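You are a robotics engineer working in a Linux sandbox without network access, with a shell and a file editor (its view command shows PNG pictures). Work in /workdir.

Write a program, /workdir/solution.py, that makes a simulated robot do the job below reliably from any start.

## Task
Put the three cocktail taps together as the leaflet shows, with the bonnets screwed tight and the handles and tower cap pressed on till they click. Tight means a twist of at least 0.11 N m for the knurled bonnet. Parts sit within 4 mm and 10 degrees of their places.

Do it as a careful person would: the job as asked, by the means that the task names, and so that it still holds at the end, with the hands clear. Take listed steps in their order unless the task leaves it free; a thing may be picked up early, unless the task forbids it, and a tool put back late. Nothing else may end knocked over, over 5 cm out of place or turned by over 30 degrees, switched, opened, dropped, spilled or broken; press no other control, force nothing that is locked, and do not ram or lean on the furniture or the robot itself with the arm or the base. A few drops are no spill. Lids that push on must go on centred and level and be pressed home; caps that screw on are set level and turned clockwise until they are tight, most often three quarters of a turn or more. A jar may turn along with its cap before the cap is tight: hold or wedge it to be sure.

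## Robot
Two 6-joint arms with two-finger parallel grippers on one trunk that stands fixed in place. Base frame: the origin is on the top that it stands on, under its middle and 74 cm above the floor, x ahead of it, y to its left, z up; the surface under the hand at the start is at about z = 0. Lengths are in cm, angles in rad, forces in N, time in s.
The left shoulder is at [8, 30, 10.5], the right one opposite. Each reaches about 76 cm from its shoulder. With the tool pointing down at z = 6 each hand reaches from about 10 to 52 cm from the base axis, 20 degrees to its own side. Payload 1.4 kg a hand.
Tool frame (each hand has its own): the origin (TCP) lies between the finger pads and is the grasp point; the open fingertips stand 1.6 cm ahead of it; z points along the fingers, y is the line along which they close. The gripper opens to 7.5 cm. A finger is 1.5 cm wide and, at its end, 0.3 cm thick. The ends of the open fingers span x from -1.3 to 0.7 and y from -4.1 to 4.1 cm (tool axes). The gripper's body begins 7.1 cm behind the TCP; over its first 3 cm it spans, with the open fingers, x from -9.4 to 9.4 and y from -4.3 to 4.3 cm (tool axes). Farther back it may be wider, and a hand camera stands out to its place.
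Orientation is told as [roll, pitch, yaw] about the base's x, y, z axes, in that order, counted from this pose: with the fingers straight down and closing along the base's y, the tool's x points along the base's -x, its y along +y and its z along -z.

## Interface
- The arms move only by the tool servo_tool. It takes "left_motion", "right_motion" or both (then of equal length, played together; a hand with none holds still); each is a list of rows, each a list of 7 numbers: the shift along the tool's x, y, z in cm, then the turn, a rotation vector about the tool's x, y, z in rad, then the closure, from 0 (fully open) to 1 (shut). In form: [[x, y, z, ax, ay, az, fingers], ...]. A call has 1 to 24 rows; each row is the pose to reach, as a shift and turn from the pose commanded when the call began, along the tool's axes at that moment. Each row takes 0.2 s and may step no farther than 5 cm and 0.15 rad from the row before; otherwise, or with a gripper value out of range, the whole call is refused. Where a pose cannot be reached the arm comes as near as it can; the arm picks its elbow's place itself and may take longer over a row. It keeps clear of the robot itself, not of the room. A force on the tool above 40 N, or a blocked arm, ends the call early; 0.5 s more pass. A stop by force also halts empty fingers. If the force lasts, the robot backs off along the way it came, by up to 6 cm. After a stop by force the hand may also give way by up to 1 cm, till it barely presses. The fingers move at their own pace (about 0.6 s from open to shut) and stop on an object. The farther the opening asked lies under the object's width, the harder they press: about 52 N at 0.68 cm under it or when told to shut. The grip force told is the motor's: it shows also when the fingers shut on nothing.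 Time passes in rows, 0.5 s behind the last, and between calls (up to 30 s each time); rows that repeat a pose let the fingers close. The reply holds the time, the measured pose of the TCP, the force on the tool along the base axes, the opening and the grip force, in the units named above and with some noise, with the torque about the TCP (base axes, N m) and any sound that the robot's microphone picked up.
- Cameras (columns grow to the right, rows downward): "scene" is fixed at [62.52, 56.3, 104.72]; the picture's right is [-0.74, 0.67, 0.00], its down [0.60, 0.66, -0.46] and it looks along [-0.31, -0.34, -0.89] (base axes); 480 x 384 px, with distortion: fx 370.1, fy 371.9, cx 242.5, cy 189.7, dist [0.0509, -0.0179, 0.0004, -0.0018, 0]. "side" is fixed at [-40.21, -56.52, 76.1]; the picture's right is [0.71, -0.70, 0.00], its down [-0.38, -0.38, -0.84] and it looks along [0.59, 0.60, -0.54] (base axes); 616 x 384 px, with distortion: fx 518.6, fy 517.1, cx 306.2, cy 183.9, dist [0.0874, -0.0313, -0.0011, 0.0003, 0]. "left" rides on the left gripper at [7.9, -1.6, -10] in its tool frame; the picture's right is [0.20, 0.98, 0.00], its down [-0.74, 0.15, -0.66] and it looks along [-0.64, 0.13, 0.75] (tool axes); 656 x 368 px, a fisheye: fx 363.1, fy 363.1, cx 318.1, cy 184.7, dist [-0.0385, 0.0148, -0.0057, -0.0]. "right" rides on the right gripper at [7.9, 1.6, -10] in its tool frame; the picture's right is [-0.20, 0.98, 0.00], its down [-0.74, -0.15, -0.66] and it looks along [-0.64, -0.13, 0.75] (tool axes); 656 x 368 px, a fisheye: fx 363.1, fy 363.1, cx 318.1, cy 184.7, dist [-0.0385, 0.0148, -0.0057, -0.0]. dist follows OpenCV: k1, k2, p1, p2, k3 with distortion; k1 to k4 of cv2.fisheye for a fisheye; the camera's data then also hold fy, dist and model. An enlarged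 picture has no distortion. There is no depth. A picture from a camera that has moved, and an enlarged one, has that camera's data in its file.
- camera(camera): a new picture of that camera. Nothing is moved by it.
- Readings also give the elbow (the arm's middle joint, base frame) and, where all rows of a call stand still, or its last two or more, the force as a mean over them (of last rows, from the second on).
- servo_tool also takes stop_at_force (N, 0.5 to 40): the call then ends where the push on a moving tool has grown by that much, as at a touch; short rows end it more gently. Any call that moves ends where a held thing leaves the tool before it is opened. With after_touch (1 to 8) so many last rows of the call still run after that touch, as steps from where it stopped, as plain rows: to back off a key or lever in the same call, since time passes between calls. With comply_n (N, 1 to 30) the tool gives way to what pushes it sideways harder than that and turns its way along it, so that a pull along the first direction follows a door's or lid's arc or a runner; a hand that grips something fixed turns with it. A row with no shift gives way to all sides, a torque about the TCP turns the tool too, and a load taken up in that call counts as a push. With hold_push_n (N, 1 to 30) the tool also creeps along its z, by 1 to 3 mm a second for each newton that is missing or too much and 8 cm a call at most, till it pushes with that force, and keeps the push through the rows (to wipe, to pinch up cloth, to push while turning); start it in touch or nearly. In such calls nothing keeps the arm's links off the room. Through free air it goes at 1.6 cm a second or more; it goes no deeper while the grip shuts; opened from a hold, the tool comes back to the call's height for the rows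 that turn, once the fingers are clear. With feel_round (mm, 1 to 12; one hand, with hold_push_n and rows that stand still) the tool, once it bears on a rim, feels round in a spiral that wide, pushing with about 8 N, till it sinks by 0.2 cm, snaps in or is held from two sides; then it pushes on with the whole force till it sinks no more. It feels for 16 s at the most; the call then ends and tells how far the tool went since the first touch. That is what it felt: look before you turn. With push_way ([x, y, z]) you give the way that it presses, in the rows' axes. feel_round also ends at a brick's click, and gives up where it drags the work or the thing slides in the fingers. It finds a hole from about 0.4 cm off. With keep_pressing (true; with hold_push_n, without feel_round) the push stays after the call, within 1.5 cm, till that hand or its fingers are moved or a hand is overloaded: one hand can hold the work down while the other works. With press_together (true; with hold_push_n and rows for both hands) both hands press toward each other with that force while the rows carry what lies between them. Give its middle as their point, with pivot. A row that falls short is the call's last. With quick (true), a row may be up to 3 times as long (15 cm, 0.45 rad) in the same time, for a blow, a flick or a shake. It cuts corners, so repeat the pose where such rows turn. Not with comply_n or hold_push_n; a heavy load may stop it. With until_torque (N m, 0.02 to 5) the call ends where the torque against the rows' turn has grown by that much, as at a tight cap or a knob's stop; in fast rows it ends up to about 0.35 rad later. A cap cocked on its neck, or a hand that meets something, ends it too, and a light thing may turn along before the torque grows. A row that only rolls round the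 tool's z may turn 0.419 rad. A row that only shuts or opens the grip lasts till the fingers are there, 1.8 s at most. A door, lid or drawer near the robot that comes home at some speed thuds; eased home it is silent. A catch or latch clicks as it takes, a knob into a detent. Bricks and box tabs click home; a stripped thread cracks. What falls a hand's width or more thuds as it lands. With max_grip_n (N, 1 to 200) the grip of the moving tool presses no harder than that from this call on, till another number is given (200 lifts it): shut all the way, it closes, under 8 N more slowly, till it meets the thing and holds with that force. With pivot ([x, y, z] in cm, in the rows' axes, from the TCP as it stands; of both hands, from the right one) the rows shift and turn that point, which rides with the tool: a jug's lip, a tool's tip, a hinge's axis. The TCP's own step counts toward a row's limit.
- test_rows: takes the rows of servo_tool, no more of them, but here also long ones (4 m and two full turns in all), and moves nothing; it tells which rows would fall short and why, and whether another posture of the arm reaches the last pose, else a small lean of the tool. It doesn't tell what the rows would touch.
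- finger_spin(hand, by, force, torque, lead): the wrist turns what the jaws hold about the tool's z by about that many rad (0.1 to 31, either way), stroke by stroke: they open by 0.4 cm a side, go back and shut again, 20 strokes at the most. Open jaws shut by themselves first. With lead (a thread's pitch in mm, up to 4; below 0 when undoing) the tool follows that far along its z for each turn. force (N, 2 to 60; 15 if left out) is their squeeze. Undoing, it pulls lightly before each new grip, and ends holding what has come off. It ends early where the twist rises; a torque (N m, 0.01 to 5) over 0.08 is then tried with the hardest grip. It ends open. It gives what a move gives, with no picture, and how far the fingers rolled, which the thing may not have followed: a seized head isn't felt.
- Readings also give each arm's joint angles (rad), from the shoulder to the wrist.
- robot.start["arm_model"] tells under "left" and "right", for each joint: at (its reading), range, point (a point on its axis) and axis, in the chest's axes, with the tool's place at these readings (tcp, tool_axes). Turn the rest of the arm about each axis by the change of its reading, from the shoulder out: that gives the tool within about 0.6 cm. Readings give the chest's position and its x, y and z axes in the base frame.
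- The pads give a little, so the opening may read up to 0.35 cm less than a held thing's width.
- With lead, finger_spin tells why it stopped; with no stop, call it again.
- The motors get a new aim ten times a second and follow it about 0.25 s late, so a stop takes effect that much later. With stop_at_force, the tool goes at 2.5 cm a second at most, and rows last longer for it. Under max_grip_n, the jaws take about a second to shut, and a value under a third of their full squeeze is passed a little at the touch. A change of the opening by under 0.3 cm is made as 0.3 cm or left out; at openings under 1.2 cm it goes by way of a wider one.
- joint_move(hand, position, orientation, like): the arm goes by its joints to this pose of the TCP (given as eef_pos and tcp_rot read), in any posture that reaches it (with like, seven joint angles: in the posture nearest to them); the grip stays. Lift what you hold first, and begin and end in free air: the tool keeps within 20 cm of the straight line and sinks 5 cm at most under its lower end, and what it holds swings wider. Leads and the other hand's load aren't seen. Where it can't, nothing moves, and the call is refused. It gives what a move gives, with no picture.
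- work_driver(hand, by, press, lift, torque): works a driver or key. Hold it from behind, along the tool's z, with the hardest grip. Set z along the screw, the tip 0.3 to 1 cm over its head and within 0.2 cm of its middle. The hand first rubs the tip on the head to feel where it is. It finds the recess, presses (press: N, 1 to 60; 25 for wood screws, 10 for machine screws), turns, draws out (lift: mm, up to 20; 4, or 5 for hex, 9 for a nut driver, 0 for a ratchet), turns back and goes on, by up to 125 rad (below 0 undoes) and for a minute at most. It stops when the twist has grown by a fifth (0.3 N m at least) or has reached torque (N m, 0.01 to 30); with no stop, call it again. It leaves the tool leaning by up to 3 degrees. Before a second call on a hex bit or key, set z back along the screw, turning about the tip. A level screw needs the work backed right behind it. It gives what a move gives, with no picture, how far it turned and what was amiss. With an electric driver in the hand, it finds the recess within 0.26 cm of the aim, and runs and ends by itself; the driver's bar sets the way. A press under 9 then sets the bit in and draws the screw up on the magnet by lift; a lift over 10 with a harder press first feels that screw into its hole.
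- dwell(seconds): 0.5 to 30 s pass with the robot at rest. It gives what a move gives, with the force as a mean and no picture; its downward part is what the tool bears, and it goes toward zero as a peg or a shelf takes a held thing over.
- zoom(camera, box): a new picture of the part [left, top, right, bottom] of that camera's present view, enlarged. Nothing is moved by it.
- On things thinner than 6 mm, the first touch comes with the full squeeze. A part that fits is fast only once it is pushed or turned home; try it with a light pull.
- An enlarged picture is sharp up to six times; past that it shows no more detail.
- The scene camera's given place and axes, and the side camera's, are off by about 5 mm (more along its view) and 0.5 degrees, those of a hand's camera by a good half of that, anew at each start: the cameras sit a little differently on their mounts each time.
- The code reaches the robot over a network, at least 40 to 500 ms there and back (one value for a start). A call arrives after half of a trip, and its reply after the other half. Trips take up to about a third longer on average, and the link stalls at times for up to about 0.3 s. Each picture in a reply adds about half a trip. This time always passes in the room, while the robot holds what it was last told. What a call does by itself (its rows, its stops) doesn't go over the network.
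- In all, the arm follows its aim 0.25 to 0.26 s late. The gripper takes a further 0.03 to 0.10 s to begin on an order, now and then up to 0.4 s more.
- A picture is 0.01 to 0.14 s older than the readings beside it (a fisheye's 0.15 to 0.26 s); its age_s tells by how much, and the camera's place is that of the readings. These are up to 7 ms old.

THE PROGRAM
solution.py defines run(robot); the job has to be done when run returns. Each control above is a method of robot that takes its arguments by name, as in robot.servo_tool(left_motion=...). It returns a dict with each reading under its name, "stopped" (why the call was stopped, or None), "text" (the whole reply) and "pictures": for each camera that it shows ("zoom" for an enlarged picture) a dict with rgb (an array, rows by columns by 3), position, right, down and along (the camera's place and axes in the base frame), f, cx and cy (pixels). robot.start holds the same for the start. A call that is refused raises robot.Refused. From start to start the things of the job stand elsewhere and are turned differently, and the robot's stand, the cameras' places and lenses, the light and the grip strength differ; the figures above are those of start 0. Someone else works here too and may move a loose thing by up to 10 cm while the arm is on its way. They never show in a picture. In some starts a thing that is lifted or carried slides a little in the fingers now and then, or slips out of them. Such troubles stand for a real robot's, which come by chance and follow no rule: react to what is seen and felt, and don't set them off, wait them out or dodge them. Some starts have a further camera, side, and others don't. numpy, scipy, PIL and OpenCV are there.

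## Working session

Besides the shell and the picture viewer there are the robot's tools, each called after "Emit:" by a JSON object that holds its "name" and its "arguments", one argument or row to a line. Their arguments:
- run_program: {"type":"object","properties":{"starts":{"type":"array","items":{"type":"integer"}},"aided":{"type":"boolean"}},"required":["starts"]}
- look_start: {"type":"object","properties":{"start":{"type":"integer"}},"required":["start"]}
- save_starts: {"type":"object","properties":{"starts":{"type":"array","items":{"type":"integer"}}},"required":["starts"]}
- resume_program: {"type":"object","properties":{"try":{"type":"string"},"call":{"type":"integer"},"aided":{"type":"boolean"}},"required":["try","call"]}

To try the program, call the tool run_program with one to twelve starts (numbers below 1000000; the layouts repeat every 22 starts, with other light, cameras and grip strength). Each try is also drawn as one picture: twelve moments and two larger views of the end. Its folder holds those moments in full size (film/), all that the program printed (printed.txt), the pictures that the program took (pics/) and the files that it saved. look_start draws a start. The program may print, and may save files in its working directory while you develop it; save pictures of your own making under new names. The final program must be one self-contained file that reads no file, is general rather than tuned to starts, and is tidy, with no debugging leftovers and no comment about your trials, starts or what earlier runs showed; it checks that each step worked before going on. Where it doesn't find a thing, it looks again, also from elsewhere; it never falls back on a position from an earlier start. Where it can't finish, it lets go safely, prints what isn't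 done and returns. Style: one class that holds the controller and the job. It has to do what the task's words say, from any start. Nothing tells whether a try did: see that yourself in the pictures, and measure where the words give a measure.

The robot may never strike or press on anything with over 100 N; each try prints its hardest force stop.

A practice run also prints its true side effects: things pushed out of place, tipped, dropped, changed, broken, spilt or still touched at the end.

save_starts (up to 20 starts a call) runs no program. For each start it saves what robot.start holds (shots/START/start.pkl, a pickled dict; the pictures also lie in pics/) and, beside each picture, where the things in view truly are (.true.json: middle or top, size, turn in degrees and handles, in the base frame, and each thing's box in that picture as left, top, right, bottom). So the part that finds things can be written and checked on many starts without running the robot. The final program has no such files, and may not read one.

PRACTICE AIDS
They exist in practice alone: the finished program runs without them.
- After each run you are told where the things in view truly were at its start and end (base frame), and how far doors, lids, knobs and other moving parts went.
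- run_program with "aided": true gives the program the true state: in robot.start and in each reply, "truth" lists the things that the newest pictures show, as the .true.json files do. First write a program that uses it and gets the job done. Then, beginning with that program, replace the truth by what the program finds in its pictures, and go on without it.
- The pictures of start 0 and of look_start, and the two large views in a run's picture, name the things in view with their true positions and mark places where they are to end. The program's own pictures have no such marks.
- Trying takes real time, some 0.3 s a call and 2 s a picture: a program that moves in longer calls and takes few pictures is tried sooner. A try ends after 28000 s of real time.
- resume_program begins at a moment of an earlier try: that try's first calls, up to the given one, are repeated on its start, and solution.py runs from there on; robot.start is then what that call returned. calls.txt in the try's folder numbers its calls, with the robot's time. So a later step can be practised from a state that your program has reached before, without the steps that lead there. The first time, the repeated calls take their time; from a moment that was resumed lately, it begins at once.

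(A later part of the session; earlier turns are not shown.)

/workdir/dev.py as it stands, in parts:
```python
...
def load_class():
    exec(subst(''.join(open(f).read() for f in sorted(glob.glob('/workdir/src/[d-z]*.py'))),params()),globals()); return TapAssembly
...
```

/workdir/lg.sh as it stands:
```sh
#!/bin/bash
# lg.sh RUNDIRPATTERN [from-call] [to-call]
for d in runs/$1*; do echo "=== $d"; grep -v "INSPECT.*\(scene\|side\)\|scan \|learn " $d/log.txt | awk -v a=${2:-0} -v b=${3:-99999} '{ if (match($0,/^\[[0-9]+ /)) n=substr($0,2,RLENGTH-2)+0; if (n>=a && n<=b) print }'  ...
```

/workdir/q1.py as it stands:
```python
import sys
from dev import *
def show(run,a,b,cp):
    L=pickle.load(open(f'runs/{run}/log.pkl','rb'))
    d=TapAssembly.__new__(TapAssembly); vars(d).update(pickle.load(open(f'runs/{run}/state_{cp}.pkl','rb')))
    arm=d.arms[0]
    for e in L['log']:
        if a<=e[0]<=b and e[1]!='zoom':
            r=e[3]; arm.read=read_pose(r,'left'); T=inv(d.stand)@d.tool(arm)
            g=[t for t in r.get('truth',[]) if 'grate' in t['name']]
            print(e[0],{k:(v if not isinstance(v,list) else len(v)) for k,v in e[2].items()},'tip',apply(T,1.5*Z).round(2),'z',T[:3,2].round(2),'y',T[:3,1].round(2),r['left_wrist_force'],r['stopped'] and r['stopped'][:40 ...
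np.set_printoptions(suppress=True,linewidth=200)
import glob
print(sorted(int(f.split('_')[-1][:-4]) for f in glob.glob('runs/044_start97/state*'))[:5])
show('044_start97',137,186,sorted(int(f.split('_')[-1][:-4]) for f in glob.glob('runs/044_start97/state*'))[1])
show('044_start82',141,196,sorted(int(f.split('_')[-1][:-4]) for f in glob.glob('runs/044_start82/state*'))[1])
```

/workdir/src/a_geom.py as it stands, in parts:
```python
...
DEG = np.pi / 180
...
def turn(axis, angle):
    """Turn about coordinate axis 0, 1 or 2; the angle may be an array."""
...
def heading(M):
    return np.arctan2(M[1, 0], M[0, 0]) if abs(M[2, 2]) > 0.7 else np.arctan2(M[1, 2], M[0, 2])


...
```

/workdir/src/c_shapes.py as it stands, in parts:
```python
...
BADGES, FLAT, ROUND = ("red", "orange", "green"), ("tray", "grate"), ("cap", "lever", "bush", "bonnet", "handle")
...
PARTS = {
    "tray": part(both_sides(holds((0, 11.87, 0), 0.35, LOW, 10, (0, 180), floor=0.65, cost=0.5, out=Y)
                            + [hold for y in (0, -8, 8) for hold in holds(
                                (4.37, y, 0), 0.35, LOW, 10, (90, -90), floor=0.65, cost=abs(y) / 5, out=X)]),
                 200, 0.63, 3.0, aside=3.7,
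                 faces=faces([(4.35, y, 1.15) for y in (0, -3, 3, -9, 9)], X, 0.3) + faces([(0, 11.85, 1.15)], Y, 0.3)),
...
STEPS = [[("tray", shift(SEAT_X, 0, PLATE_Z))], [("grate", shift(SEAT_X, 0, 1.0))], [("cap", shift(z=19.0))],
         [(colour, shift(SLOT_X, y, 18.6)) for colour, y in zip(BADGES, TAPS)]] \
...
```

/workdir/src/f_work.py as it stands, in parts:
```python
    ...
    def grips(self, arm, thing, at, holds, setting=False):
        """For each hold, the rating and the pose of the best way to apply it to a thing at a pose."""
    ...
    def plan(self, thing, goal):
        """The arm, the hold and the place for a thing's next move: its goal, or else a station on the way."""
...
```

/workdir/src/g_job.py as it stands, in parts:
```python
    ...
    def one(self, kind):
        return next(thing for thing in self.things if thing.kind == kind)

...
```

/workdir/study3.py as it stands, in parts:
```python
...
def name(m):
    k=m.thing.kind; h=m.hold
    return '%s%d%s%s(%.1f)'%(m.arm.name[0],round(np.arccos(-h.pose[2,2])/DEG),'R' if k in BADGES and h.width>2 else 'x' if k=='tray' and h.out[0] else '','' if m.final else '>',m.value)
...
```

```bash
cd /workdir && head -14 study3.py; sed -i 's/^from dev import \*/from study3 import */' q1.py && OMP_NUM_THREADS=1 python3 q1.py
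```

```text
from dev import *
import dev
def world(run):
    T=load_class(); d=T.__new__(T); f=min(glob.glob('/workdir/runs/'+run+'/state_*.pkl'),key=lambda f:int(f.split('_')[-1][:-4])); vars(d).update(pickle.load(open(f,'rb')))
    for t in d.things: t.tumbled=getattr(t,'tumbled',False)
    for a in d.arms: a.barred=[]; a.read=chain(d.parking(a))[6]; a.drift=np.eye(4)
    d.room=[np.array([[-1.0, 0, 0, -TABLE[1][0]]]), np.array([[0, -1.0, 0, -TABLE[1][1]]])] + moved(d.stand, [cone(4.5, 0, 4.5, 10), rod((0, 0, 7), (-25, 0, 66), 3)] + [S for y in (30, -30) for S in moved(shift(6, y), [cone(4, 0, 6.5, 16), block((-3.6, -10, 0), (3.6, 10, 0.2))])])
    d.reply={'left_width':7.5,'right_width':7.5,'t':0}
    return d
def name(m):
    k=m.thing.kind; h=m.hold
    return '%s%d%s%s(%.1f)'%(m.arm.name[0],round(np.arccos(-h.pose[2,2])/DEG),'R' if k in BADGES and h.width>2 else 'x' if k=='tray' and h.out[0] else '','' if m.final else '>',m.value)
def sim(d,kind,goal,routes=True):
    out=[]; d.piece=None
[68, 137, 437, 766, 1064]Traceback (most recent call last):
  File "/workdir/q1.py", line 15, in <module>
    show('044_start97',137,186,sorted(int(f.split('_')[-1][:-4]) for f in glob.glob('runs/044_start97/state*'))[1])
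    ~~~~^^^^^^^^^^^^^^^^^^^^^^^^^^^^^^^^^^^^^^^^^^^^^^^^^^^^^^^^^^^^^^^^^^^^^^^^^^^^^^^^^^^^^^^^^^^^^^^^^^^^^^^^^^^
  File "/workdir/q1.py", line 5, in show
    d=TapAssembly.__new__(TapAssembly); vars(d).update(pickle.load(open(f'runs/{run}/state_{cp}.pkl','rb')))
      ^^^^^^^^^^^
NameError: name 'TapAssembly' is not defined
```

```bash
cd /workdir && sed -i 's/d=TapAssembly.__new__(TapAssembly)/C=load_class(); d=C.__new__(C)/' q1.py && OMP_NUM_THREADS=1 python3 q1.py
```

```text
[68, 137, 437, 766, 1064]
138 {'left_motion': 2} tip [46.88 14.22 15.05] z [ 0.09 -0.31 -0.95] y [ 0.93 -0.31  0.19] [-1.8, 0.2, -2.2] None ([78.4, -2.8, 1.6], -163.0)
139 {'left_motion': 22} tip [67.21 -0.26  6.1 ] z [ 0.58 -0.62 -0.53] y [ 0.1   0.7  -0.71] [-6.0, 2.1, -1.4] None ([78.4, -2.8, 1.6], -163.0)
141 {'left_motion': 9, 'stop_at_force': 14} tip [68.78 -2.75  4.4 ] z [ 0.58 -0.63 -0.52] y [ 0.11  0.69 -0.72] [-4.0, 0.8, -1.5] None ([78.4, -2.8, 1.6], -163.0)
142 {'left_motion': 6, 'stop_at_force': 14} tip [68.78 -2.43  2.49] z [ 0.58 -0.62 -0.53] y [ 0.1   0.7  -0.71] [7.5, -3.0, -0.2] None ([78.4, -2.8, 1.6], -163.0)
143 {'left_motion': 3} tip [69.21 -2.65  3.3 ] z [ 0.59 -0.62 -0.51] y [ 0.12  0.7  -0.71] [-7.6, 3.2, 1.2] None ([78.4, -2.8, 1.6], -163.0)
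144 {'left_motion': 9, 'stop_at_force': 20} tip [69.03 -2.73  2.07] z [ 0.6  -0.63 -0.5 ] y [ 0.13  0.69 -0.72] [5.6, -1.4, 2.4] None ([78.5, -3.0, 1.6], -163.0)
145 {'left_motion': 24} tip [70.41  6.12  1.69] z [ 0.57 -0.64 -0.52] y [ 0.11  0.68 -0.73] [-5.5, -0.6, 7.6] None ([79.5, 2.6, 1.6], -177.0)
146 {'left_motion': 10} tip [71.29  8.76  2.09] z [ 0.58 -0.64 -0.51] y [ 0.12  0.68 -0.72] [0.9, 0.1, 3.4] None ([79.8, 4.2, 1.6], 177.0)
147 {'left_motion': 4} tip [71.29  8.99  2.85] z [ 0.58 -0.63 -0.52] y [ 0.11  0.69 -0.71] [-5.1, 0.6, 0.0] None ([79.8, 4.2, 1.6], 177.0)
148 {'left_motion': 7} tip [69.6  11.05  5.98] z [ 0.58 -0.61 -0.53] y [ 0.09  0.7  -0.71] [6.1, 0.3, 0.1] None ([79.8, 4.2, 1.6], 177.0)
149 {'left_motion': 13} tip [59.08 13.09 15.3 ] z [ 0.58 -0.03 -0.82] y [0.45 0.85 0.29] [4.7, -2.6, 1.8] None ([79.8, 4.2, 1.6], 177.0)
150 {'left_motion': 2} tip [59.   13.17 15.61] z [ 0.58 -0.03 -0.81] y [0.44 0.85 0.29] [-4.7, 1.8, -1.7] None ([79.8, 4.2, 1.6], 177.0)
155 {'left_motion': 7} tip [60.22 21.49 12.54] z [ 0.49 -0.47 -0.73] y [ 0.67  0.75 -0.04] [0.1, -0.4, -1.1] None ([79.8, 4.2, 1.6], 177.0)
157 {'left_motion': 2} tip [60.22 21.48 12.57] z [ 0.5  -0.48 -0.73] y [ 0.67  0.74 -0.03] [3.1, -0.7, 1.3] None ([79.8, 4.2, 1.6], 177.0)
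158 {'left_motion': 8} tip [68.77  8.95  6.97] z [ 0.66 -0.38 -0.65] y [0.5  0.86 0.  ] [-6.3, 1.5, -0.7] None ([79.8, 4.2, 1.6], 177.0)
160 {'left_motion': 9, 'stop_at_force': 14} tip [71.04  7.93  5.03] z [ 0.67 -0.38 -0.64] y [0.49 0.87 0.01] [-6.3, 1.8, -1.7] None ([79.8, 4.2, 1.6], 177.0)
161 {'left_motion': 7, 'stop_at_force': 14} tip [70.66  8.19  2.31] z [ 0.66 -0.37 -0.66] y [ 0.49  0.87 -0.  ] [4.7, -1.4, 1.0] None ([79.8, 4.2, 1.6], 177.0)
162 {'left_motion': 3} tip [70.98  8.08  2.61] z [ 0.67 -0.37 -0.65] y [0.49 0.87 0.  ] [-6.2, 0.5, -0.2] None ([79.8, 4.2, 1.6], 177.0)
163 {'left_motion': 6, 'stop_at_force': 20} tip [71.24  7.97  2.22] z [ 0.68 -0.38 -0.63] y [0.49 0.87 0.01] [-4.8, 1.6, 1.0] None ([79.8, 4.2, 1.6], 177.0)
164 {'left_motion': 24} tip [68.89 10.35  0.53] z [ 0.64 -0.37 -0.67] y [ 0.49  0.87 -0.02] [6.1, -3.3, 3.2] None ([79.8, 4.3, 1.6], 177.0)
165 {'left_motion': 24} tip [66.61 14.12  0.6 ] z [ 0.63 -0.39 -0.68] y [ 0.5   0.87 -0.03] [5.3, -3.2, 2.8] None ([79.8, 4.3, 1.6], 177.0)
166 {'left_motion': 23} tip [65.1  18.7   1.73] z [ 0.66 -0.38 -0.65] y [ 0.49  0.87 -0.01] [5.2, 0.4, -0.4] None ([79.8, 4.3, 1.6], 177.0)
167 {'left_motion': 4} tip [65.26 18.6   2.99] z [ 0.66 -0.38 -0.65] y [ 0.49  0.87 -0.  ] [0.2, 0.3, -2.4] None ([79.8, 4.3, 1.6], 177.0)
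168 {'left_motion': 7} tip [63.39 19.84  7.  ] z [ 0.66 -0.37 -0.65] y [0.49 0.87 0.  ] [3.6, 0.4, 0.2] None ([79.8, 4.3, 1.6], 177.0)
169 {'left_motion': 12} tip [53.21 16.25 17.4 ] z [ 0.4   0.09 -0.91] y [0.88 0.24 0.41] [1.8, -0.2, 0.9] None ([79.8, 4.3, 1.6], 177.0)
170 {'left_motion': 2} tip [53.19 16.41 17.46] z [ 0.4   0.09 -0.91] y [0.88 0.24 0.41] [-2.2, 0.2, -0.2] None ([79.8, 4.3, 1.6], 177.0)
173 {'left_motion': 14} tip [56.87 13.71 13.01] z [ 0.62 -0.1  -0.78] y [ 0.1   0.99 -0.05] [3.7, -3.0, 1.8] None ([79.8, 4.3, 1.6], 177.0)
175 {'left_motion': 2} tip [56.93 13.68 13.23] z [ 0.62 -0.1  -0.78] y [ 0.1   0.99 -0.06] [-3.7, 1.1, -1.7] None ([79.8, 4.3, 1.6], 177.0)
176 {'left_motion': 7} tip [68.96  9.35  6.7 ] z [ 0.66 -0.38 -0.64] y [ 0.49  0.87 -0.  ] [-6.8, 1.6, -0.8] None ([79.8, 4.3, 1.6], 177.0)
178 {'left_motion': 8, 'stop_at_force': 14} tip [70.88  8.14  4.8 ] z [ 0.66 -0.38 -0.64] y [0.51 0.86 0.01] [-6.1, 2.8, -0.9] None ([79.8, 4.3, 1.6], 177.0)
179 {'left_motion': 7, 'stop_at_force': 14} tip [70.61  8.31  2.39] z [ 0.65 -0.38 -0.65] y [ 0.5   0.87 -0.  ] [3.4, -1.2, 0.3] None ([79.8, 4.3, 1.6], 177.0)
180 {'left_motion': 3} tip [70.82  8.28  2.47] z [ 0.66 -0.38 -0.64] y [0.5  0.87 0.  ] [-2.9, 0.1, -1.0] None ([79.8, 4.3, 1.6], 177.0)
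181 {'left_motion': 6, 'stop_at_force': 20} tip [71.31  8.07  2.29] z [ 0.68 -0.38 -0.62] y [0.5  0.87 0.01] [6.8, -0.5, 2.5] None ([79.8, 4.3, 1.6], 177.0)
182 {'left_motion': 24} tip [68.9  10.53  0.58] z [ 0.64 -0.38 -0.66] y [ 0.5   0.87 -0.02] [6.9, -3.5, 2.9] None ([79.8, 4.4, 1.6], 176.0)
183 {'left_motion': 24} tip [66.57 14.44  0.62] z [ 0.63 -0.39 -0.67] y [ 0.5   0.86 -0.03] [5.0, -3.7, 3.1] None ([79.8, 4.4, 1.6], 176.0)
184 {'left_motion': 23} tip [65.38 18.82  1.89] z [ 0.66 -0.38 -0.65] y [ 0.49  0.87 -0.01] [5.5, -1.4, -0.8] None ([79.8, 4.4, 1.6], 176.0)
185 {'left_motion': 4} tip [65.37 18.81  3.08] z [ 0.66 -0.38 -0.64] y [ 0.5   0.87 -0.  ] [0.3, 0.4, -1.0] None ([79.8, 4.4, 1.6], 176.0)
186 {'left_motion': 7} tip [63.55 20.13  7.14] z [ 0.67 -0.38 -0.64] y [ 0.49  0.87 -0.  ] [3.7, -0.7, 0.2] None ([79.8, 4.4, 1.6], 176.0)
142 {'left_motion': 2} tip [43.64 11.05 14.53] z [-0.02 -0.34 -0.94] y [ 0.99 -0.14  0.03] [-0.5, 0.8, -0.7] None ([79.1, -5.4, 1.6], 164.0)
143 {'left_motion': 23} tip [68.83  1.97  6.28] z [ 0.67 -0.58 -0.46] y [-0.01  0.62 -0.78] [1.3, 0.3, 1.4] None ([79.1, -5.4, 1.6], 164.0)
145 {'left_motion': 10, 'stop_at_force': 14} tip [71.24 -0.05  4.61] z [ 0.67 -0.59 -0.44] y [ 0.01  0.61 -0.8 ] [-1.0, 0.7, 1.0] None ([79.1, -5.4, 1.6], 164.0)
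146 {'left_motion': 7, 'stop_at_force': 14} tip [71.11 -0.07  2.26] z [ 0.66 -0.59 -0.47] y [-0.01  0.62 -0.79] [1.0, -0.5, 1.3] None ([79.1, -5.4, 1.6], 164.0)
147 {'left_motion': 6, 'stop_at_force': 20} tip [71.35 -0.17  1.96] z [ 0.68 -0.59 -0.44] y [ 0.01  0.61 -0.8 ] [5.9, -1.7, 2.3] None ([79.2, -5.5, 1.6], 164.0)
148 {'left_motion': 24} tip [73.25  8.05  1.49] z [ 0.66 -0.6  -0.45] y [-0.01  0.59 -0.8 ] [-5.1, -0.6, 8.0] None ([78.8, -0.2, 1.6], 147.0)
149 {'left_motion': 4} tip [73.69  8.3   1.92] z [ 0.67 -0.59 -0.44] y [ 0.   0.6 -0.8] [-9.1, 0.6, 0.6] None ([79.0, -0.1, 1.6], 146.0)
150 {'left_motion': 4} tip [73.56  8.57  2.36] z [ 0.67 -0.58 -0.46] y [-0.02  0.61 -0.79] [6.7, -1.5, -1.0] None ([79.0, -0.1, 1.6], 146.0)
151 {'left_motion': 7} tip [71.5  10.54  5.69] z [ 0.67 -0.57 -0.47] y [-0.03  0.61 -0.79] [6.6, 0.1, 0.2] None ([79.0, -0.1, 1.6], 146.0)
152 {'left_motion': 10} tip [54.06  9.35 16.78] z [ 0.48 -0.26 -0.84] y [ 0.23  0.96 -0.17] [4.1, -1.7, 2.9] None ([79.0, -0.1, 1.6], 146.0)
153 {'left_motion': 2} tip [54.07  9.31 16.8 ] z [ 0.48 -0.26 -0.84] y [ 0.23  0.96 -0.17] [1.2, -0.7, 1.2] None ([79.0, -0.1, 1.6], 146.0)
156 {'left_motion': 10} tip [63.29 29.02 18.71] z [ 0.57 -0.4  -0.72] y [0.76 0.59 0.27] [4.3, 0.6, 2.6] None ([79.0, -0.1, 1.6], 146.0)
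158 {'left_motion': 10} tip [57.34  8.36 14.72] z [ 0.37 -0.54 -0.75] y [0.88 0.46 0.11] [0.9, -0.2, 0.0] None ([79.0, -0.1, 1.6], 146.0)
161 {'left_motion': 18} tip [25.75 36.24 22.66] z [ 0.5   0.19 -0.84] y [-0.34  0.94  0.01] [0.9, 0.5, 2.2] None ([79.0, -0.1, 1.6], 146.0)
162 {'right_motion': 14} tip [25.74 36.24 22.64] z [ 0.5   0.19 -0.84] y [-0.34  0.94  0.01] [0.5, -0.5, 0.9] None ([79.0, -0.1, 1.6], 146.0)
164 {'right_motion': 14} tip [25.68 36.24 22.6 ] z [ 0.5   0.19 -0.85] y [-0.34  0.94  0.01] [0.0, -0.6, -0.3] None ([79.0, -0.1, 1.6], 146.0)
165 {'left_motion': 2} tip [25.62 36.26 22.65] z [ 0.49  0.2  -0.85] y [-0.35  0.94  0.02] [0.9, 0.2, 0.6] None ([79.0, -0.1, 1.6], 146.0)
166 {'left_motion': 23} tip [70.97  9.03  6.2 ] z [ 0.59 -0.52 -0.62] y [0.78 0.16 0.61] [-0.4, -0.6, 0.0] None ([79.0, -0.1, 1.6], 146.0)
168 {'left_motion': 9, 'stop_at_force': 14} tip [73.13  7.15  4.77] z [ 0.59 -0.53 -0.6 ] y [0.77 0.15 0.62] [-7.3, 2.7, -1.2] None ([79.0, -0.1, 1.6], 146.0)
169 {'left_motion': 7, 'stop_at_force': 14} tip [72.84  7.26  2.14] z [ 0.59 -0.53 -0.61] y [0.78 0.16 0.61] [2.2, -1.5, -0.7] None ([79.0, -0.1, 1.6], 146.0)
170 {'left_motion': 3} tip [73.11  7.24  2.92] z [ 0.59 -0.53 -0.61] y [0.77 0.16 0.62] [-6.0, 3.4, -1.1] None ([79.0, -0.1, 1.6], 146.0)
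171 {'left_motion': 3} tip [72.79  7.31  2.18] z [ 0.59 -0.52 -0.62] y [0.78 0.16 0.61] [6.3, -2.3, 0.5] None ([79.0, -0.1, 1.6], 146.0)
172 {'left_motion': 3} tip [73.22  7.28  2.83] z [ 0.6  -0.52 -0.61] y [0.77 0.16 0.62] [-7.2, 1.8, -0.6] None ([79.0, -0.1, 1.6], 146.0)
173 {'left_motion': 8, 'stop_at_force': 20} tip [73.37  7.15  2.02] z [ 0.61 -0.53 -0.59] y [0.76 0.16 0.63] [4.2, -2.0, 2.5] None ([79.0, -0.1, 1.6], 146.0)
174 {'left_motion': 24} tip [72.    9.02  1.59] z [ 0.6  -0.54 -0.59] y [0.76 0.15 0.63] [4.0, -2.8, 7.3] None ([77.8, 1.2, 1.6], 146.0)
175 {'left_motion': 24} tip [69.75 13.58  1.71] z [ 0.59 -0.54 -0.59] y [0.76 0.15 0.63] [5.2, -2.7, 6.4] None ([75.4, 5.7, 1.6], 146.0)
176 {'left_motion': 21} tip [68.15 17.7   2.14] z [ 0.6  -0.53 -0.59] y [0.76 0.15 0.63] [4.3, -1.3, 1.0] None ([73.5, 9.5, 1.6], 145.0)
177 {'left_motion': 4} tip [67.73 17.75  2.63] z [ 0.59 -0.53 -0.61] y [0.78 0.15 0.61] [0.0, 0.0, -1.7] None ([73.5, 9.5, 1.6], 145.0)
178 {'left_motion': 7} tip [66.2  19.57  6.52] z [ 0.59 -0.52 -0.61] y [0.77 0.16 0.61] [3.8, 0.5, 0.6] None ([73.5, 9.5, 1.6], 145.0)
179 {'left_motion': 12} tip [57.09 15.23 21.03] z [ 0.5   0.2  -0.84] y [ 0.79 -0.51  0.35] [-4.5, 2.0, -3.3] None ([73.5, 9.5, 1.6], 145.0)
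180 {'left_motion': 2} tip [57.09 15.27 21.06] z [ 0.5   0.2  -0.85] y [ 0.79 -0.5   0.35] [0.2, -0.2, 0.0] None ([73.5, 9.5, 1.6], 145.0)
183 {'left_motion': 21} tip [53.31 12.27 15.77] z [ 0.49 -0.1  -0.87] y [ 0.15  0.99 -0.02] [-0.4, -0.7, -0.2] None ([73.5, 9.5, 1.6], 145.0)
185 {'left_motion': 2} tip [53.36 12.19 16.05] z [ 0.5  -0.1  -0.86] y [ 0.15  0.99 -0.03] [-3.2, 2.0, -2.0] None ([73.5, 9.5, 1.6], 145.0)
186 {'left_motion': 8} tip [66.36 18.16  6.82] z [ 0.62 -0.17 -0.77] y [ 0.26  0.97 -0.  ] [-6.5, 1.0, -1.2] None ([73.5, 9.5, 1.6], 145.0)
188 {'left_motion': 9, 'stop_at_force': 14} tip [68.3  17.1   4.83] z [ 0.62 -0.17 -0.76] y [0.27 0.96 0.01] [-7.1, 1.6, -1.2] None ([73.5, 9.5, 1.6], 145.0)
189 {'left_motion': 7, 'stop_at_force': 14} tip [68.07 17.25  2.14] z [ 0.62 -0.17 -0.77] y [0.27 0.96 0.  ] [6.1, -2.0, 1.9] None ([73.6, 9.5, 1.6], 145.0)
190 {'left_motion': 3} tip [68.1  17.2   2.75] z [ 0.62 -0.17 -0.77] y [0.27 0.96 0.  ] [-7.4, 1.5, -0.9] None ([73.6, 9.5, 1.6], 145.0)
191 {'left_motion': 7, 'stop_at_force': 20} tip [68.58 17.25  2.06] z [ 0.63 -0.17 -0.75] y [0.26 0.96 0.  ] [4.6, -1.2, 5.2] None ([74.3, 9.3, 1.6], 144.0)
192 {'left_motion': 24} tip [66.81 17.33  1.77] z [ 0.65 -0.17 -0.74] y [0.27 0.96 0.01] [5.6, -1.0, 8.0] None ([72.9, 9.5, 1.6], 145.0)
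193 {'left_motion': 24} tip [62.86 17.76  1.85] z [ 0.64 -0.17 -0.75] y [0.27 0.96 0.01] [6.0, -0.4, 6.2] None ([69.0, 10.0, 1.6], 146.0)
194 {'left_motion': 21} tip [59.82 18.08  2.13] z [ 0.64 -0.17 -0.75] y [0.26 0.96 0.01] [-1.1, 0.2, 0.3] None ([66.8, 11.1, 1.6], 151.0)
195 {'left_motion': 4} tip [59.1  18.06  2.86] z [ 0.61 -0.16 -0.77] y [0.26 0.96 0.01] [1.8, 0.2, -1.3] None ([66.7, 11.1, 1.6], 151.0)
196 {'left_motion': 7} tip [57.33 18.61  7.09] z [ 0.61 -0.16 -0.77] y [0.26 0.97 0.01] [-0.2, -0.2, -2.2] None ([66.7, 11.1, 1.6], 151.0)
```

```bash
cd /workdir && ls runs/044_start97/state* | sed 's/.*state_//; s/.pkl//' | sort -n | tr '\n' ' '; cat > q2.py <<'E'
from study3 import *
import glob
def load(run,cp):
    C=load_class(); d=C.__new__(C); vars(d).update(pickle.load(open(f'runs/{run}/state_{cp}.pkl','rb'))); d.reply={'left_width':7.5,'right_width':7.5,'t':0}; return d
if __name__=='__main__':
  for run in ('044_start97','044_start82'):
    cp=max(int(l.split()[0][1:]) for l in open(f'runs/{run}/log.txt') if 'checkpoint done red' in l)
    d=load(run,cp); t=d.one('orange'); goal=STEPS[3][1][1]; H=PARTS['orange'].holds
    print(run,cp,t.pose[:3,3],heading(t.pose)/DEG,[ (k.kind,k.done) for k in d.things if k.kind in BADGES])
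    for arm in d.arms:
        take=d.grips(arm,t,t.pose,H)[0]; put=d.grips(arm,t,goal,H,True)[0]; put2=d.grips(arm,t,goal@turn(2,np.pi),H,True)[0]
        for h,a,b,c in zip(H,take,put,put2):
            if max(a,b,c)>0: print(arm.name,h.width,round(np.arccos(-h.pose[2,2])/DEG),h.pose[:2,2].round(1),'take %.1f put %.1f putrev %.1f cost %.1f'%(a,b,c,h.cost))
    print(name(d.plan(t,goal)))
E
OMP_NUM_THREADS=1 python3 q2.py; grep -n "def badge_shape" -A16 src/c_shapes.py; grep -n "def load_class" -A10 dev.py
```

```text
68 137 437 766 1064 1381 1588 1649 1697 1772 1838 1872 1895 1918 1959 1987 2129 2278 2440 2475 2495 2516 2537 2559 2669 2739 2874 2909 2947 044_start97 1697 [  7.494 -33.131   1.4  ] -16.009148640636294 [('green', False), ('red', True), ('orange', False)]
left 0.62 60 [0.  0.9] take 1.6 put 3.4 putrev -9.0 cost 0.8
left 0.62 60 [ 0.  -0.9] take -9.0 put -9.0 putrev 3.4 cost 0.8
left 0.62 65 [0.  0.9] take 1.9 put 3.2 putrev -9.0 cost 0.9
left 0.62 65 [ 0.  -0.9] take -9.0 put -9.0 putrev 3.2 cost 0.9
left 0.62 70 [0.  0.9] take -0.5 put 2.9 putrev -9.0 cost 1.1
left 0.62 70 [ 0.  -0.9] take -9.0 put -9.0 putrev 2.9 cost 1.1
left 5.0 25 [0.4 0. ] take 3.4 put -9.0 putrev -9.0 cost 0.3
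left 5.0 30 [0.5 0. ] take 3.4 put -9.0 putrev -9.0 cost 0.1
left 5.0 35 [0.6 0. ] take 3.4 put -9.0 putrev -9.0 cost 0.0
left 5.0 40 [0.6 0. ] take 2.4 put -9.0 putrev -9.0 cost 0.1
left 5.0 45 [0.7 0. ] take 3.4 put -9.0 putrev -9.0 cost 0.3
left 5.0 50 [0.8 0. ] take 2.4 put -9.0 putrev -9.0 cost 0.4
left 5.0 55 [0.8 0. ] take 1.2 put -9.0 putrev -9.0 cost 0.6
left 5.0 70 [0.9 0. ] take -1.4 put 3.3 putrev -9.0 cost 1.1
left 5.0 70 [-0.9  0. ] take -9.0 put -9.0 putrev 3.3 cost 1.1
left 5.0 75 [1. 0.] take -2.5 put 2.7 putrev -9.0 cost 1.2
left 5.0 75 [-1.  0.] take -9.0 put -9.0 putrev 2.7 cost 1.2
left 5.0 80 [1. 0.] take -3.6 put 2.5 putrev -9.0 cost 1.3
left 5.0 80 [-1.  0.] take -9.0 put -9.0 putrev 2.5 cost 1.3
left 5.0 85 [1. 0.] take -4.7 put 2.4 putrev -9.0 cost 1.5
left 5.0 85 [-1.  0.] take -9.0 put -9.0 putrev 2.4 cost 1.5
left 5.0 90 [1. 0.] take -5.7 put 1.8 putrev -9.0 cost 1.6
left 5.0 90 [-1.  0.] take -9.0 put -9.0 putrev 1.8 cost 1.6
right 0.62 50 [0.  0.8] take -2.2 put 3.4 putrev -9.0 cost 0.4
right 0.62 50 [ 0.  -0.8] take -9.0 put -9.0 putrev 3.4 cost 0.4
right 0.62 55 [0.  0.8] take -9.0 put 3.4 putrev -9.0 cost 0.6
right 0.62 55 [ 0.  -0.8] take -9.0 put -9.0 putrev 3.4 cost 0.6
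right 0.62 60 [0.  0.9] take -9.0 put 3.4 putrev -9.0 cost 0.8
right 0.62 60 [ 0.  -0.9] take -9.0 put -9.0 putrev 3.4 cost 0.8
right 0.62 65 [0.  0.9] take -9.0 put 3.3 putrev -9.0 cost 0.9
right 0.62 65 [ 0.  -0.9] take -9.0 put -9.0 putrev 3.3 cost 0.9
right 0.62 70 [0.  0.9] take -9.0 put 2.9 putrev -9.0 cost 1.1
right 0.62 70 [ 0.  -0.9] take -9.0 put -9.0 putrev 2.9 cost 1.1
right 5.0 70 [0.9 0. ] take -9.0 put -9.0 putrev 2.6 cost 1.1
right 5.0 70 [-0.9  0. ] take -4.3 put 2.6 putrev -9.0 cost 1.1
right 5.0 75 [1. 0.] take -9.0 put -9.0 putrev 2.0 cost 1.2
right 5.0 75 [-1.  0.] take -9.0 put 2.0 putrev -9.0 cost 1.2
l65(1.3)
044_start82 364 [  1.088 -32.636   1.4  ] -0.7711106691659618 [('green', False), ('red', True), ('orange', False)]
left 0.62 60 [0.  0.9] take 3.1 put 3.4 putrev -9.0 cost 0.8
left 0.62 60 [ 0.  -0.9] take -9.0 put -9.0 putrev 3.4 cost 0.8
left 0.62 65 [0.  0.9] take 1.8 put 3.2 putrev -9.0 cost 0.9
left 0.62 65 [ 0.  -0.9] take -9.0 put -9.0 putrev 3.2 cost 0.9
left 0.62 70 [0.  0.9] take -0.5 put 2.9 putrev -9.0 cost 1.1
left 0.62 70 [ 0.  -0.9] take -9.0 put -9.0 putrev 2.9 cost 1.1
left 5.0 25 [0.4 0. ] take 3.5 put -9.0 putrev -9.0 cost 0.3
left 5.0 30 [0.5 0. ] take 3.5 put -9.0 putrev -9.0 cost 0.1
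left 5.0 35 [0.6 0. ] take 3.4 put -9.0 putrev -9.0 cost 0.0
left 5.0 40 [0.6 0. ] take 2.4 put -9.0 putrev -9.0 cost 0.1
left 5.0 45 [0.7 0. ] take 3.4 put -9.0 putrev -9.0 cost 0.3
left 5.0 50 [0.8 0. ] take 3.4 put -9.0 putrev -9.0 cost 0.4
left 5.0 55 [0.8 0. ] take 3.4 put -9.0 putrev -9.0 cost 0.6
left 5.0 60 [0.9 0. ] take 2.2 put -9.0 putrev -9.0 cost 0.8
left 5.0 70 [0.9 0. ] take -1.4 put 3.3 putrev -9.0 cost 1.1
left 5.0 70 [-0.9  0. ] take -9.0 put -9.0 putrev 3.3 cost 1.1
left 5.0 75 [1. 0.] take -2.5 put 2.7 putrev -9.0 cost 1.2
left 5.0 75 [-1.  0.] take -9.0 put -9.0 putrev 2.7 cost 1.2
left 5.0 80 [1. 0.] take -3.6 put 2.5 putrev -9.0 cost 1.3
left 5.0 80 [-1.  0.] take -9.0 put -9.0 putrev 2.5 cost 1.3
left 5.0 85 [1. 0.] take -4.7 put 2.4 putrev -9.0 cost 1.5
left 5.0 85 [-1.  0.] take -9.0 put -9.0 putrev 2.4 cost 1.5
left 5.0 90 [1. 0.] take -9.0 put 1.9 putrev -9.0 cost 1.6
left 5.0 90 [-1.  0.] take -9.0 put -9.0 putrev 1.9 cost 1.6
right 0.62 50 [0.  0.8] take -2.2 put 3.4 putrev -9.0 cost 0.4
right 0.62 50 [ 0.  -0.8] take -9.0 put -9.0 putrev 3.4 cost 0.4
right 0.62 55 [0.  0.8] take -1.8 put 3.4 putrev -9.0 cost 0.6
right 0.62 55 [ 0.  -0.8] take -9.0 put -9.0 putrev 3.4 cost 0.6
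right 0.62 60 [0.  0.9] take 2.0 put 3.4 putrev -9.0 cost 0.8
right 0.62 60 [ 0.  -0.9] take -9.0 put -9.0 putrev 3.4 cost 0.8
right 0.62 65 [0.  0.9] take -9.0 put 3.3 putrev -9.0 cost 0.9
right 0.62 65 [ 0.  -0.9] take -9.0 put -9.0 putrev 3.3 cost 0.9
right 0.62 70 [0.  0.9] take -9.0 put 2.9 putrev -9.0 cost 1.1
right 0.62 70 [ 0.  -0.9] take -9.0 put -9.0 putrev 2.9 cost 1.1
right 5.0 70 [0.9 0. ] take -9.0 put -9.0 putrev 2.6 cost 1.1
right 5.0 70 [-0.9  0. ] take -4.3 put 2.6 putrev -9.0 cost 1.1
right 5.0 75 [1. 0.] take -9.0 put -9.0 putrev 2.0 cost 1.2
right 5.0 75 [-1.  0.] take -9.3 put 2.0 putrev -9.0 cost 1.2
l60(2.7)
70:def badge_shape(colour):
71-    disc = lathe([(0, -$dt), ($dr, -$dt), ($dr, $dt), (0, $dt)],
72-                 [(colour, (x, y, z)) for x, y in ((1.5, 0), (-1.5, 0), (1.2, 1.2), (-1.2, -1.2)) for z in (0.4, -0.4)])
73-    tab = shape(solids=[block((-0.25, -$tabw, 0), (0.25, $tabw, 1.7))],
74-                lines=[((x, y, 0.2), (x, y, 1.6)) for x in (-0.25, 0.25) for y in (-$tabw, $tabw)]
75-                + frame(-$tabt, $tabt, -$tabb, $tabb, $tabz))
76-    middle = shift(z=$dz) @ turn(1, np.pi / 2)
77-    return altered(joined((middle, disc), (np.eye(4), tab)), disc=middle)
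78-
79-
80-def rack_shape():
81-    board = shape(solids=[block((-$rx0, -$ry, 0), ($rx1, $ry, 1.4))],
82-                  lines=frame(-$rx0, $rx1, -$ry, $ry, 1.4) + frame(-$rx2, $rx3, -$ry2, $ry2, 0),
83-                  paint=[("wood", (x, y, 1.4)) for x in (-6, -2.7, 2.7, 6) for y in (-9.5, -3.5, 3.5, 9.5)])
84-    holder = shape(solids=[block((-0.75, -1.45, 1.4), (0.75, 1.45, $holdz))])
85-    return joined((np.eye(4), board), *[(shift(y=y), holder) for y in RACK_ROW])
86-
67:def load_class():
68-    exec(subst(''.join(open(f).read() for f in sorted(glob.glob('/workdir/src/[d-z]*.py'))),params()),globals()); return TapAssembly
69-def lastrun(): return sorted(glob.glob('/workdir/runs/*'))[-1]
70-def state(run,n):
71-    T=load_class(); d=T.__new__(T); vars(d).update(pickle.load(open(glob.glob('/workdir/runs/%03d_*/state_%d.pkl'%(run,n))[0],'rb'))); [setattr(a,'name',a.hand) for a in d.arms if hasattr(a,'hand')]; return d
72-def loadpic(f):
73-    j=json.load(open(f[:-4]+'.json')); j['rgb']=cv2.imread(f)[:,:,::-1]; return make_view(j)
74-def runpics(run):
75-    L=pickle.load(open(run+'/log.pkl','rb')); zs=[e[0] for e in L['log'] if e[1]=='zoom']
76-    return L,dict(zip(zs,sorted(glob.glob(run+'/pics/*_zoom.png'),key=lambda f:int(f.split('/')[-1].split('_')[0]))[-len(zs):]))
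77-def laststate(run):
```

```bash
cd /workdir && ls runs/041_start100 runs/041_start100/film | head -40; python3 show.py r044_start97 c3 w520 x 1701 1708 1850 1862 1872 1877
```

```text
runs/041_start100:
calls.txt
film
film.png
pics
printed.txt
solution.py

runs/041_start100/film:
00_0s.png
01_49s.png
02_108s.png
03_175s.png
04_293s.png
05_459s.png
06_721s.png
07_891s.png
08_1106s.png
09_1367s.png
10_1681s.png
11_1970s.png
```

View /workdir/view/a.png

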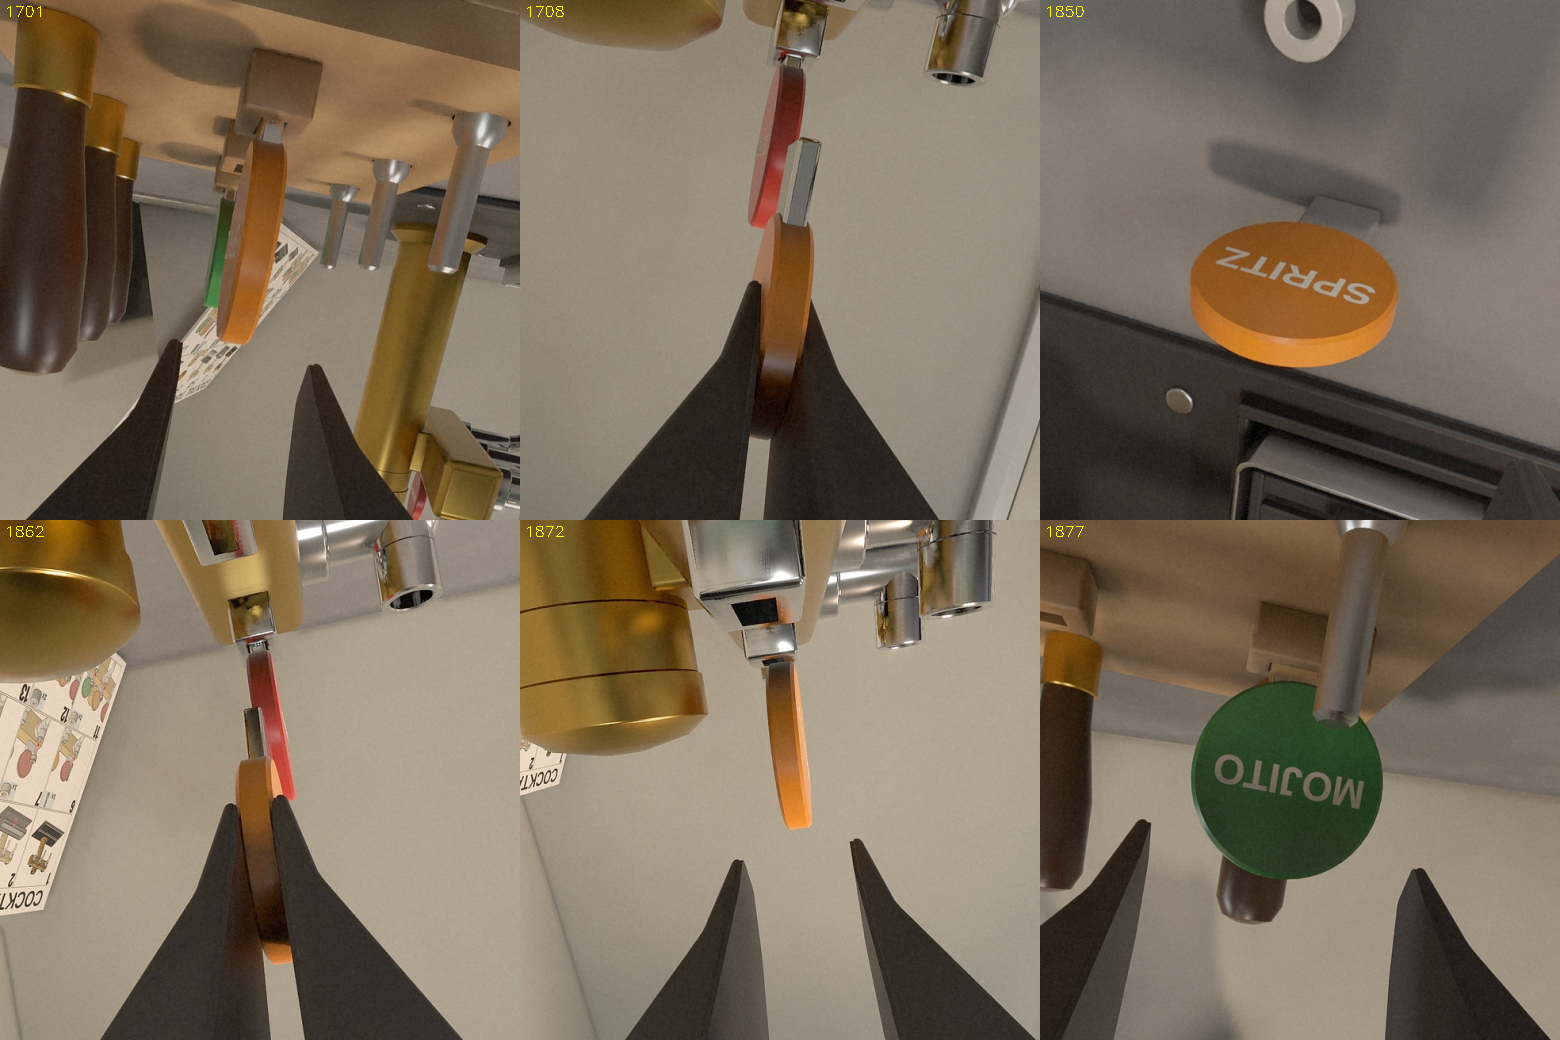

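```bash
cd /workdir && W=190 ./lg.sh 044_start97 2754 2800 | grep -v "INSPECT.* no match\|SCAN\|true \[50.5" | head -40 | cut -c1-170; cat study3.py | sed -n 14,60p; sed -n 20,50p st5.py; ls -d runs/03[5-9]*/state_*.pkl runs/04*/state_*.pkl | cut -d/ -f2 | sort -u | tr '\n' ' '
```

```text
=== runs/044_start97
[2754 8771s] sight_place match 0.71 623 moved mm [-0.8 -0.3 -0.6] deg [-0.1 -0.1 0.1]
[2759 8779s] approach off mm [0.3 -0.7 -0.9] deg [-0.3 -0.2 -0.1] F [2.7, 2.4, 1.9] T [0.05, 0.05, 0.06] w 2.81 33.1
[2760 8782s] > {'stop_at_force': 10} ['stopped in row 15 (right hand): FORCE']
[2760 8782s] low off mm [1.4 2.8 15.7] deg [1.5 -0.1 -0.2] F [-2.3, -2.5, -2.6] T [-0.01, -0.01, -0.01] w 2.81 33.3
[2762 8789s] > {'stop_at_force': 10} ['stopped in row 4 (right hand): FORCE']
[2762 8789s] low off mm [0. 3.6 16.5] deg [1.6 0.8 -0.5] F [-2.8, -2.5, -2.0] T [0.01, -0.07, -0.01] w 2.81 33.2
[2763 8789s] measure_grip match 0.7 412 moved mm [-0. -0. -0.] deg [0.1 0.1 0. ]
[2765 8792s] measure_grip match 0.69 412 moved mm [0. 0.1 0. ] deg [-0.1 0.3 0.1]
[2767 8794s] sight_place match 0.71 632 moved mm [-0.1 -0.7 -0.1] deg [0.1 -0. 0. ]
[2770 8799s] approach off mm [-0.2 -0.1 -0.3] deg [0. 0.1 -0.1] F [-1.3, -1.3, -1.3] T [-0.01, 0.02, 0.01] w 2.81 32.7
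[2771 8803s] > {'stop_at_force': 10} ['stopped in row 16 (right hand): FORCE']
[2771 8803s] low off mm [-0.6 5.2 16. ] deg [2.8 1.1 -0.8] F [-3.1, -2.8, -3.7] T [0.0, -0.01, -0.01] w 2.81 33.0
[2773 8810s] > {'stop_at_force': 10} ['stopped in row 5 (right hand): FORCE']
[2773 8810s] low off mm [-1.8 4.9 16. ] deg [2.3 1.1 -0.5] F [-2.8, -4.0, -3.1] T [0.0, -0.07, -0.03] w 2.81 33.0
[2774 8810s] measure_grip match 0.71 412 moved mm [0. 0. -0.] deg [0.1 0. 0. ]
[2776 8813s] measure_grip match 0.69 412 moved mm [-0. 0. 0.] deg [-0.1 -0. -0. ]
[2778 8815s] sight_place match 0.73 652 moved mm [2.4 2.2 0.4] deg [-0.1 0.1 -0.3]
[2783 8823s] approach off mm [-0.6 0.1 1.1] deg [0. 0.2 0.1] F [-0.9, -1.7, -2.1] T [0.07, 0.0, 0.01] w 2.81 32.4
[2784 8826s] > {'stop_at_force': 10} ['stopped in row 15 (right hand): FORCE']
[2784 8826s] low off mm [-0.1 5.7 17.5] deg [2.4 0.7 -0.9] F [-2.7, -3.3, -2.6] T [0.02, -0.01, -0.02] w 2.81 32.9
[2786 8833s] > {'stop_at_force': 10} ['stopped in row 5 (right hand): FORCE']
[2786 8833s] low off mm [-1.9 4.9 17.4] deg [2.3 1.2 -0.5] F [-0.6, -1.4, 0.3] T [0.01, -0.03, -0.04] w 2.81 33.0
[2787 8833s] measure_grip match 0.69 412 moved mm [0. 0. -0.] deg [0.1 -0. -0. ]
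[2789 8836s] measure_grip match 0.68 412 moved mm [-0. -0.1 0. ] deg [-0. -0.2 -0.1]
[2791 8838s] sight_place match 0.73 611 moved mm [-1.5 -1.2 0.2] deg [0. 0. 0.2]
[2796 8846s] approach off mm [0.3 -0.4 -1.4] deg [-0.3 -0.4 -0.1] F [1.3, 1.7, 1.6] T [-0.04, -0.01, 0.01] w 2.81 32.5
[2797 8850s] low off mm [-0.4 2.3 5.4] deg [0.9 0.3 0. ] F [1.4, 2.7, 4.7] T [-0.03, 0.01, 0.01] w 2.81 32.5
[2798 8850s] measure_grip match 0.69 383 moved mm [0. 0. -0.] deg [-0.2 -0. -0. ]
[2798 8850s] release off mm [-0.3 -0.6 2.4] deg [0.7 0.3 0. ] F [1.4, 2.7, 4.7] T [-0.03, 0.01, 0.01] w 2.81 32.5
    out=[]; d.piece=None
    for hop in range(6):
        t0=time.time(); m=d.next_move(kind,goal)
        if m.value<-9: out.append('NONE'); break
        s=name(m); d.piece=t=m.thing; arm=m.arm
        if routes:
            try:
                pose=d.grips(arm,t,t.pose,[m.hold])[1][0]; t.pose=pose@inv(m.hold.pose); arm.width=m.hold.opening
                d.route(arm,d.parking(arm),d.joints_for(arm,shift(z=2)@pose@shift(z=-3)))
                t.grip=inv(m.hold.pose); t.hold=m.hold; arm.held=t
                p2=d.grips(arm,t,m.place,[m.hold],True)[1][0]; L=PARTS[kind].lift
                p=d.route(arm,d.joints_for(arm,shift(z=L)@pose),d.joints_for(arm,shift(z=L)@p2))
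                P=d.frames(arm,spaced(p,3))[6]@t.grip; tl=np.arccos(np.clip(P[:,:3,2]@P[-1,:3,2],-1,1).min())/DEG
                if tl>25: s+='~%d'%tl
            except dev.Setback as e: s+='!ROUTE'
            arm.held=None; arm.width=7.5
        if time.time()-t0>12: s+='[%ds]'%(time.time()-t0)
        out.append(s); t.pose=m.place
        if m.final: break
    t=d.piece or next((t for t in d.things if t.kind==kind and not t.done and not t.lost),None)
    if t: t.pose=goal; t.done=t.placed=True
    if t and kind=='bonnet':
        try: a,h,p=d.choose_stroke(t); out.append('s%s%d'%(a.name[0],len(p)))
        except dev.Setback: out.append('sNONE')
        t.pose=shift(z=-.5)@goal
    if t and PARTS[kind].click:
        p=d.prod(t,d.touches(apply(t.pose,Z*(BOUNDS[kind][1,2]-.5)),-Z,75 if kind=='handle' else 20),0*Z); out.append('p%.1f'%p.value)
    d.piece=None
    return kind[:3]+':'+','.join(out)
if __name__=='__main__':
    for run in sys.argv[1:]:
        d=world(run); row=[]; t0=time.time()
        for step in STEPS:
            for kind,goal in (d.best_order(step) if len(step)>1 else step): row.append(sim(d,kind,goal))
        print(run,round(time.time()-t0),*row,flush=True)
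        t0=time.time(); m=d.plan(t,goal)
        if m.value>-9: return True
        try: d.shove(t,goal)
        except dev.Setback as e: print('  ',e,round(time.time()-t0)); t.lost=t.fell=False; return False
        t.lost=t.fell=False; print('->',(B@t.pose)[:2,3].round(1),round(heading(B@t.pose)/DEG)+90,round(time.time()-t0),flush=True)
if __name__=='__main__':
    d=truthworld(int(sys.argv[1])); N=int(sys.argv[2])
    for step in STEPS[:N]:
        for kind,goal in (d.best_order(step) if len(step)>1 else step):
            if kind in FLAT+('cap',): shoves(d,kind,goal)
            print(sim(d,kind,goal),flush=True)
035_start45 035_start46 035_start48 035_start50 035_start51 035_start52 035_start53 035_start54 035_start55 035_start56 035_start57 035_start58 036_start47 036_start67 036_start68 036_start79 037_start76 037_start79 038_start76 039_start88 039_start92 040_start88 040_start92 042_start60 042_start75 043_start60 043_start75 044_start82 044_start97 
```

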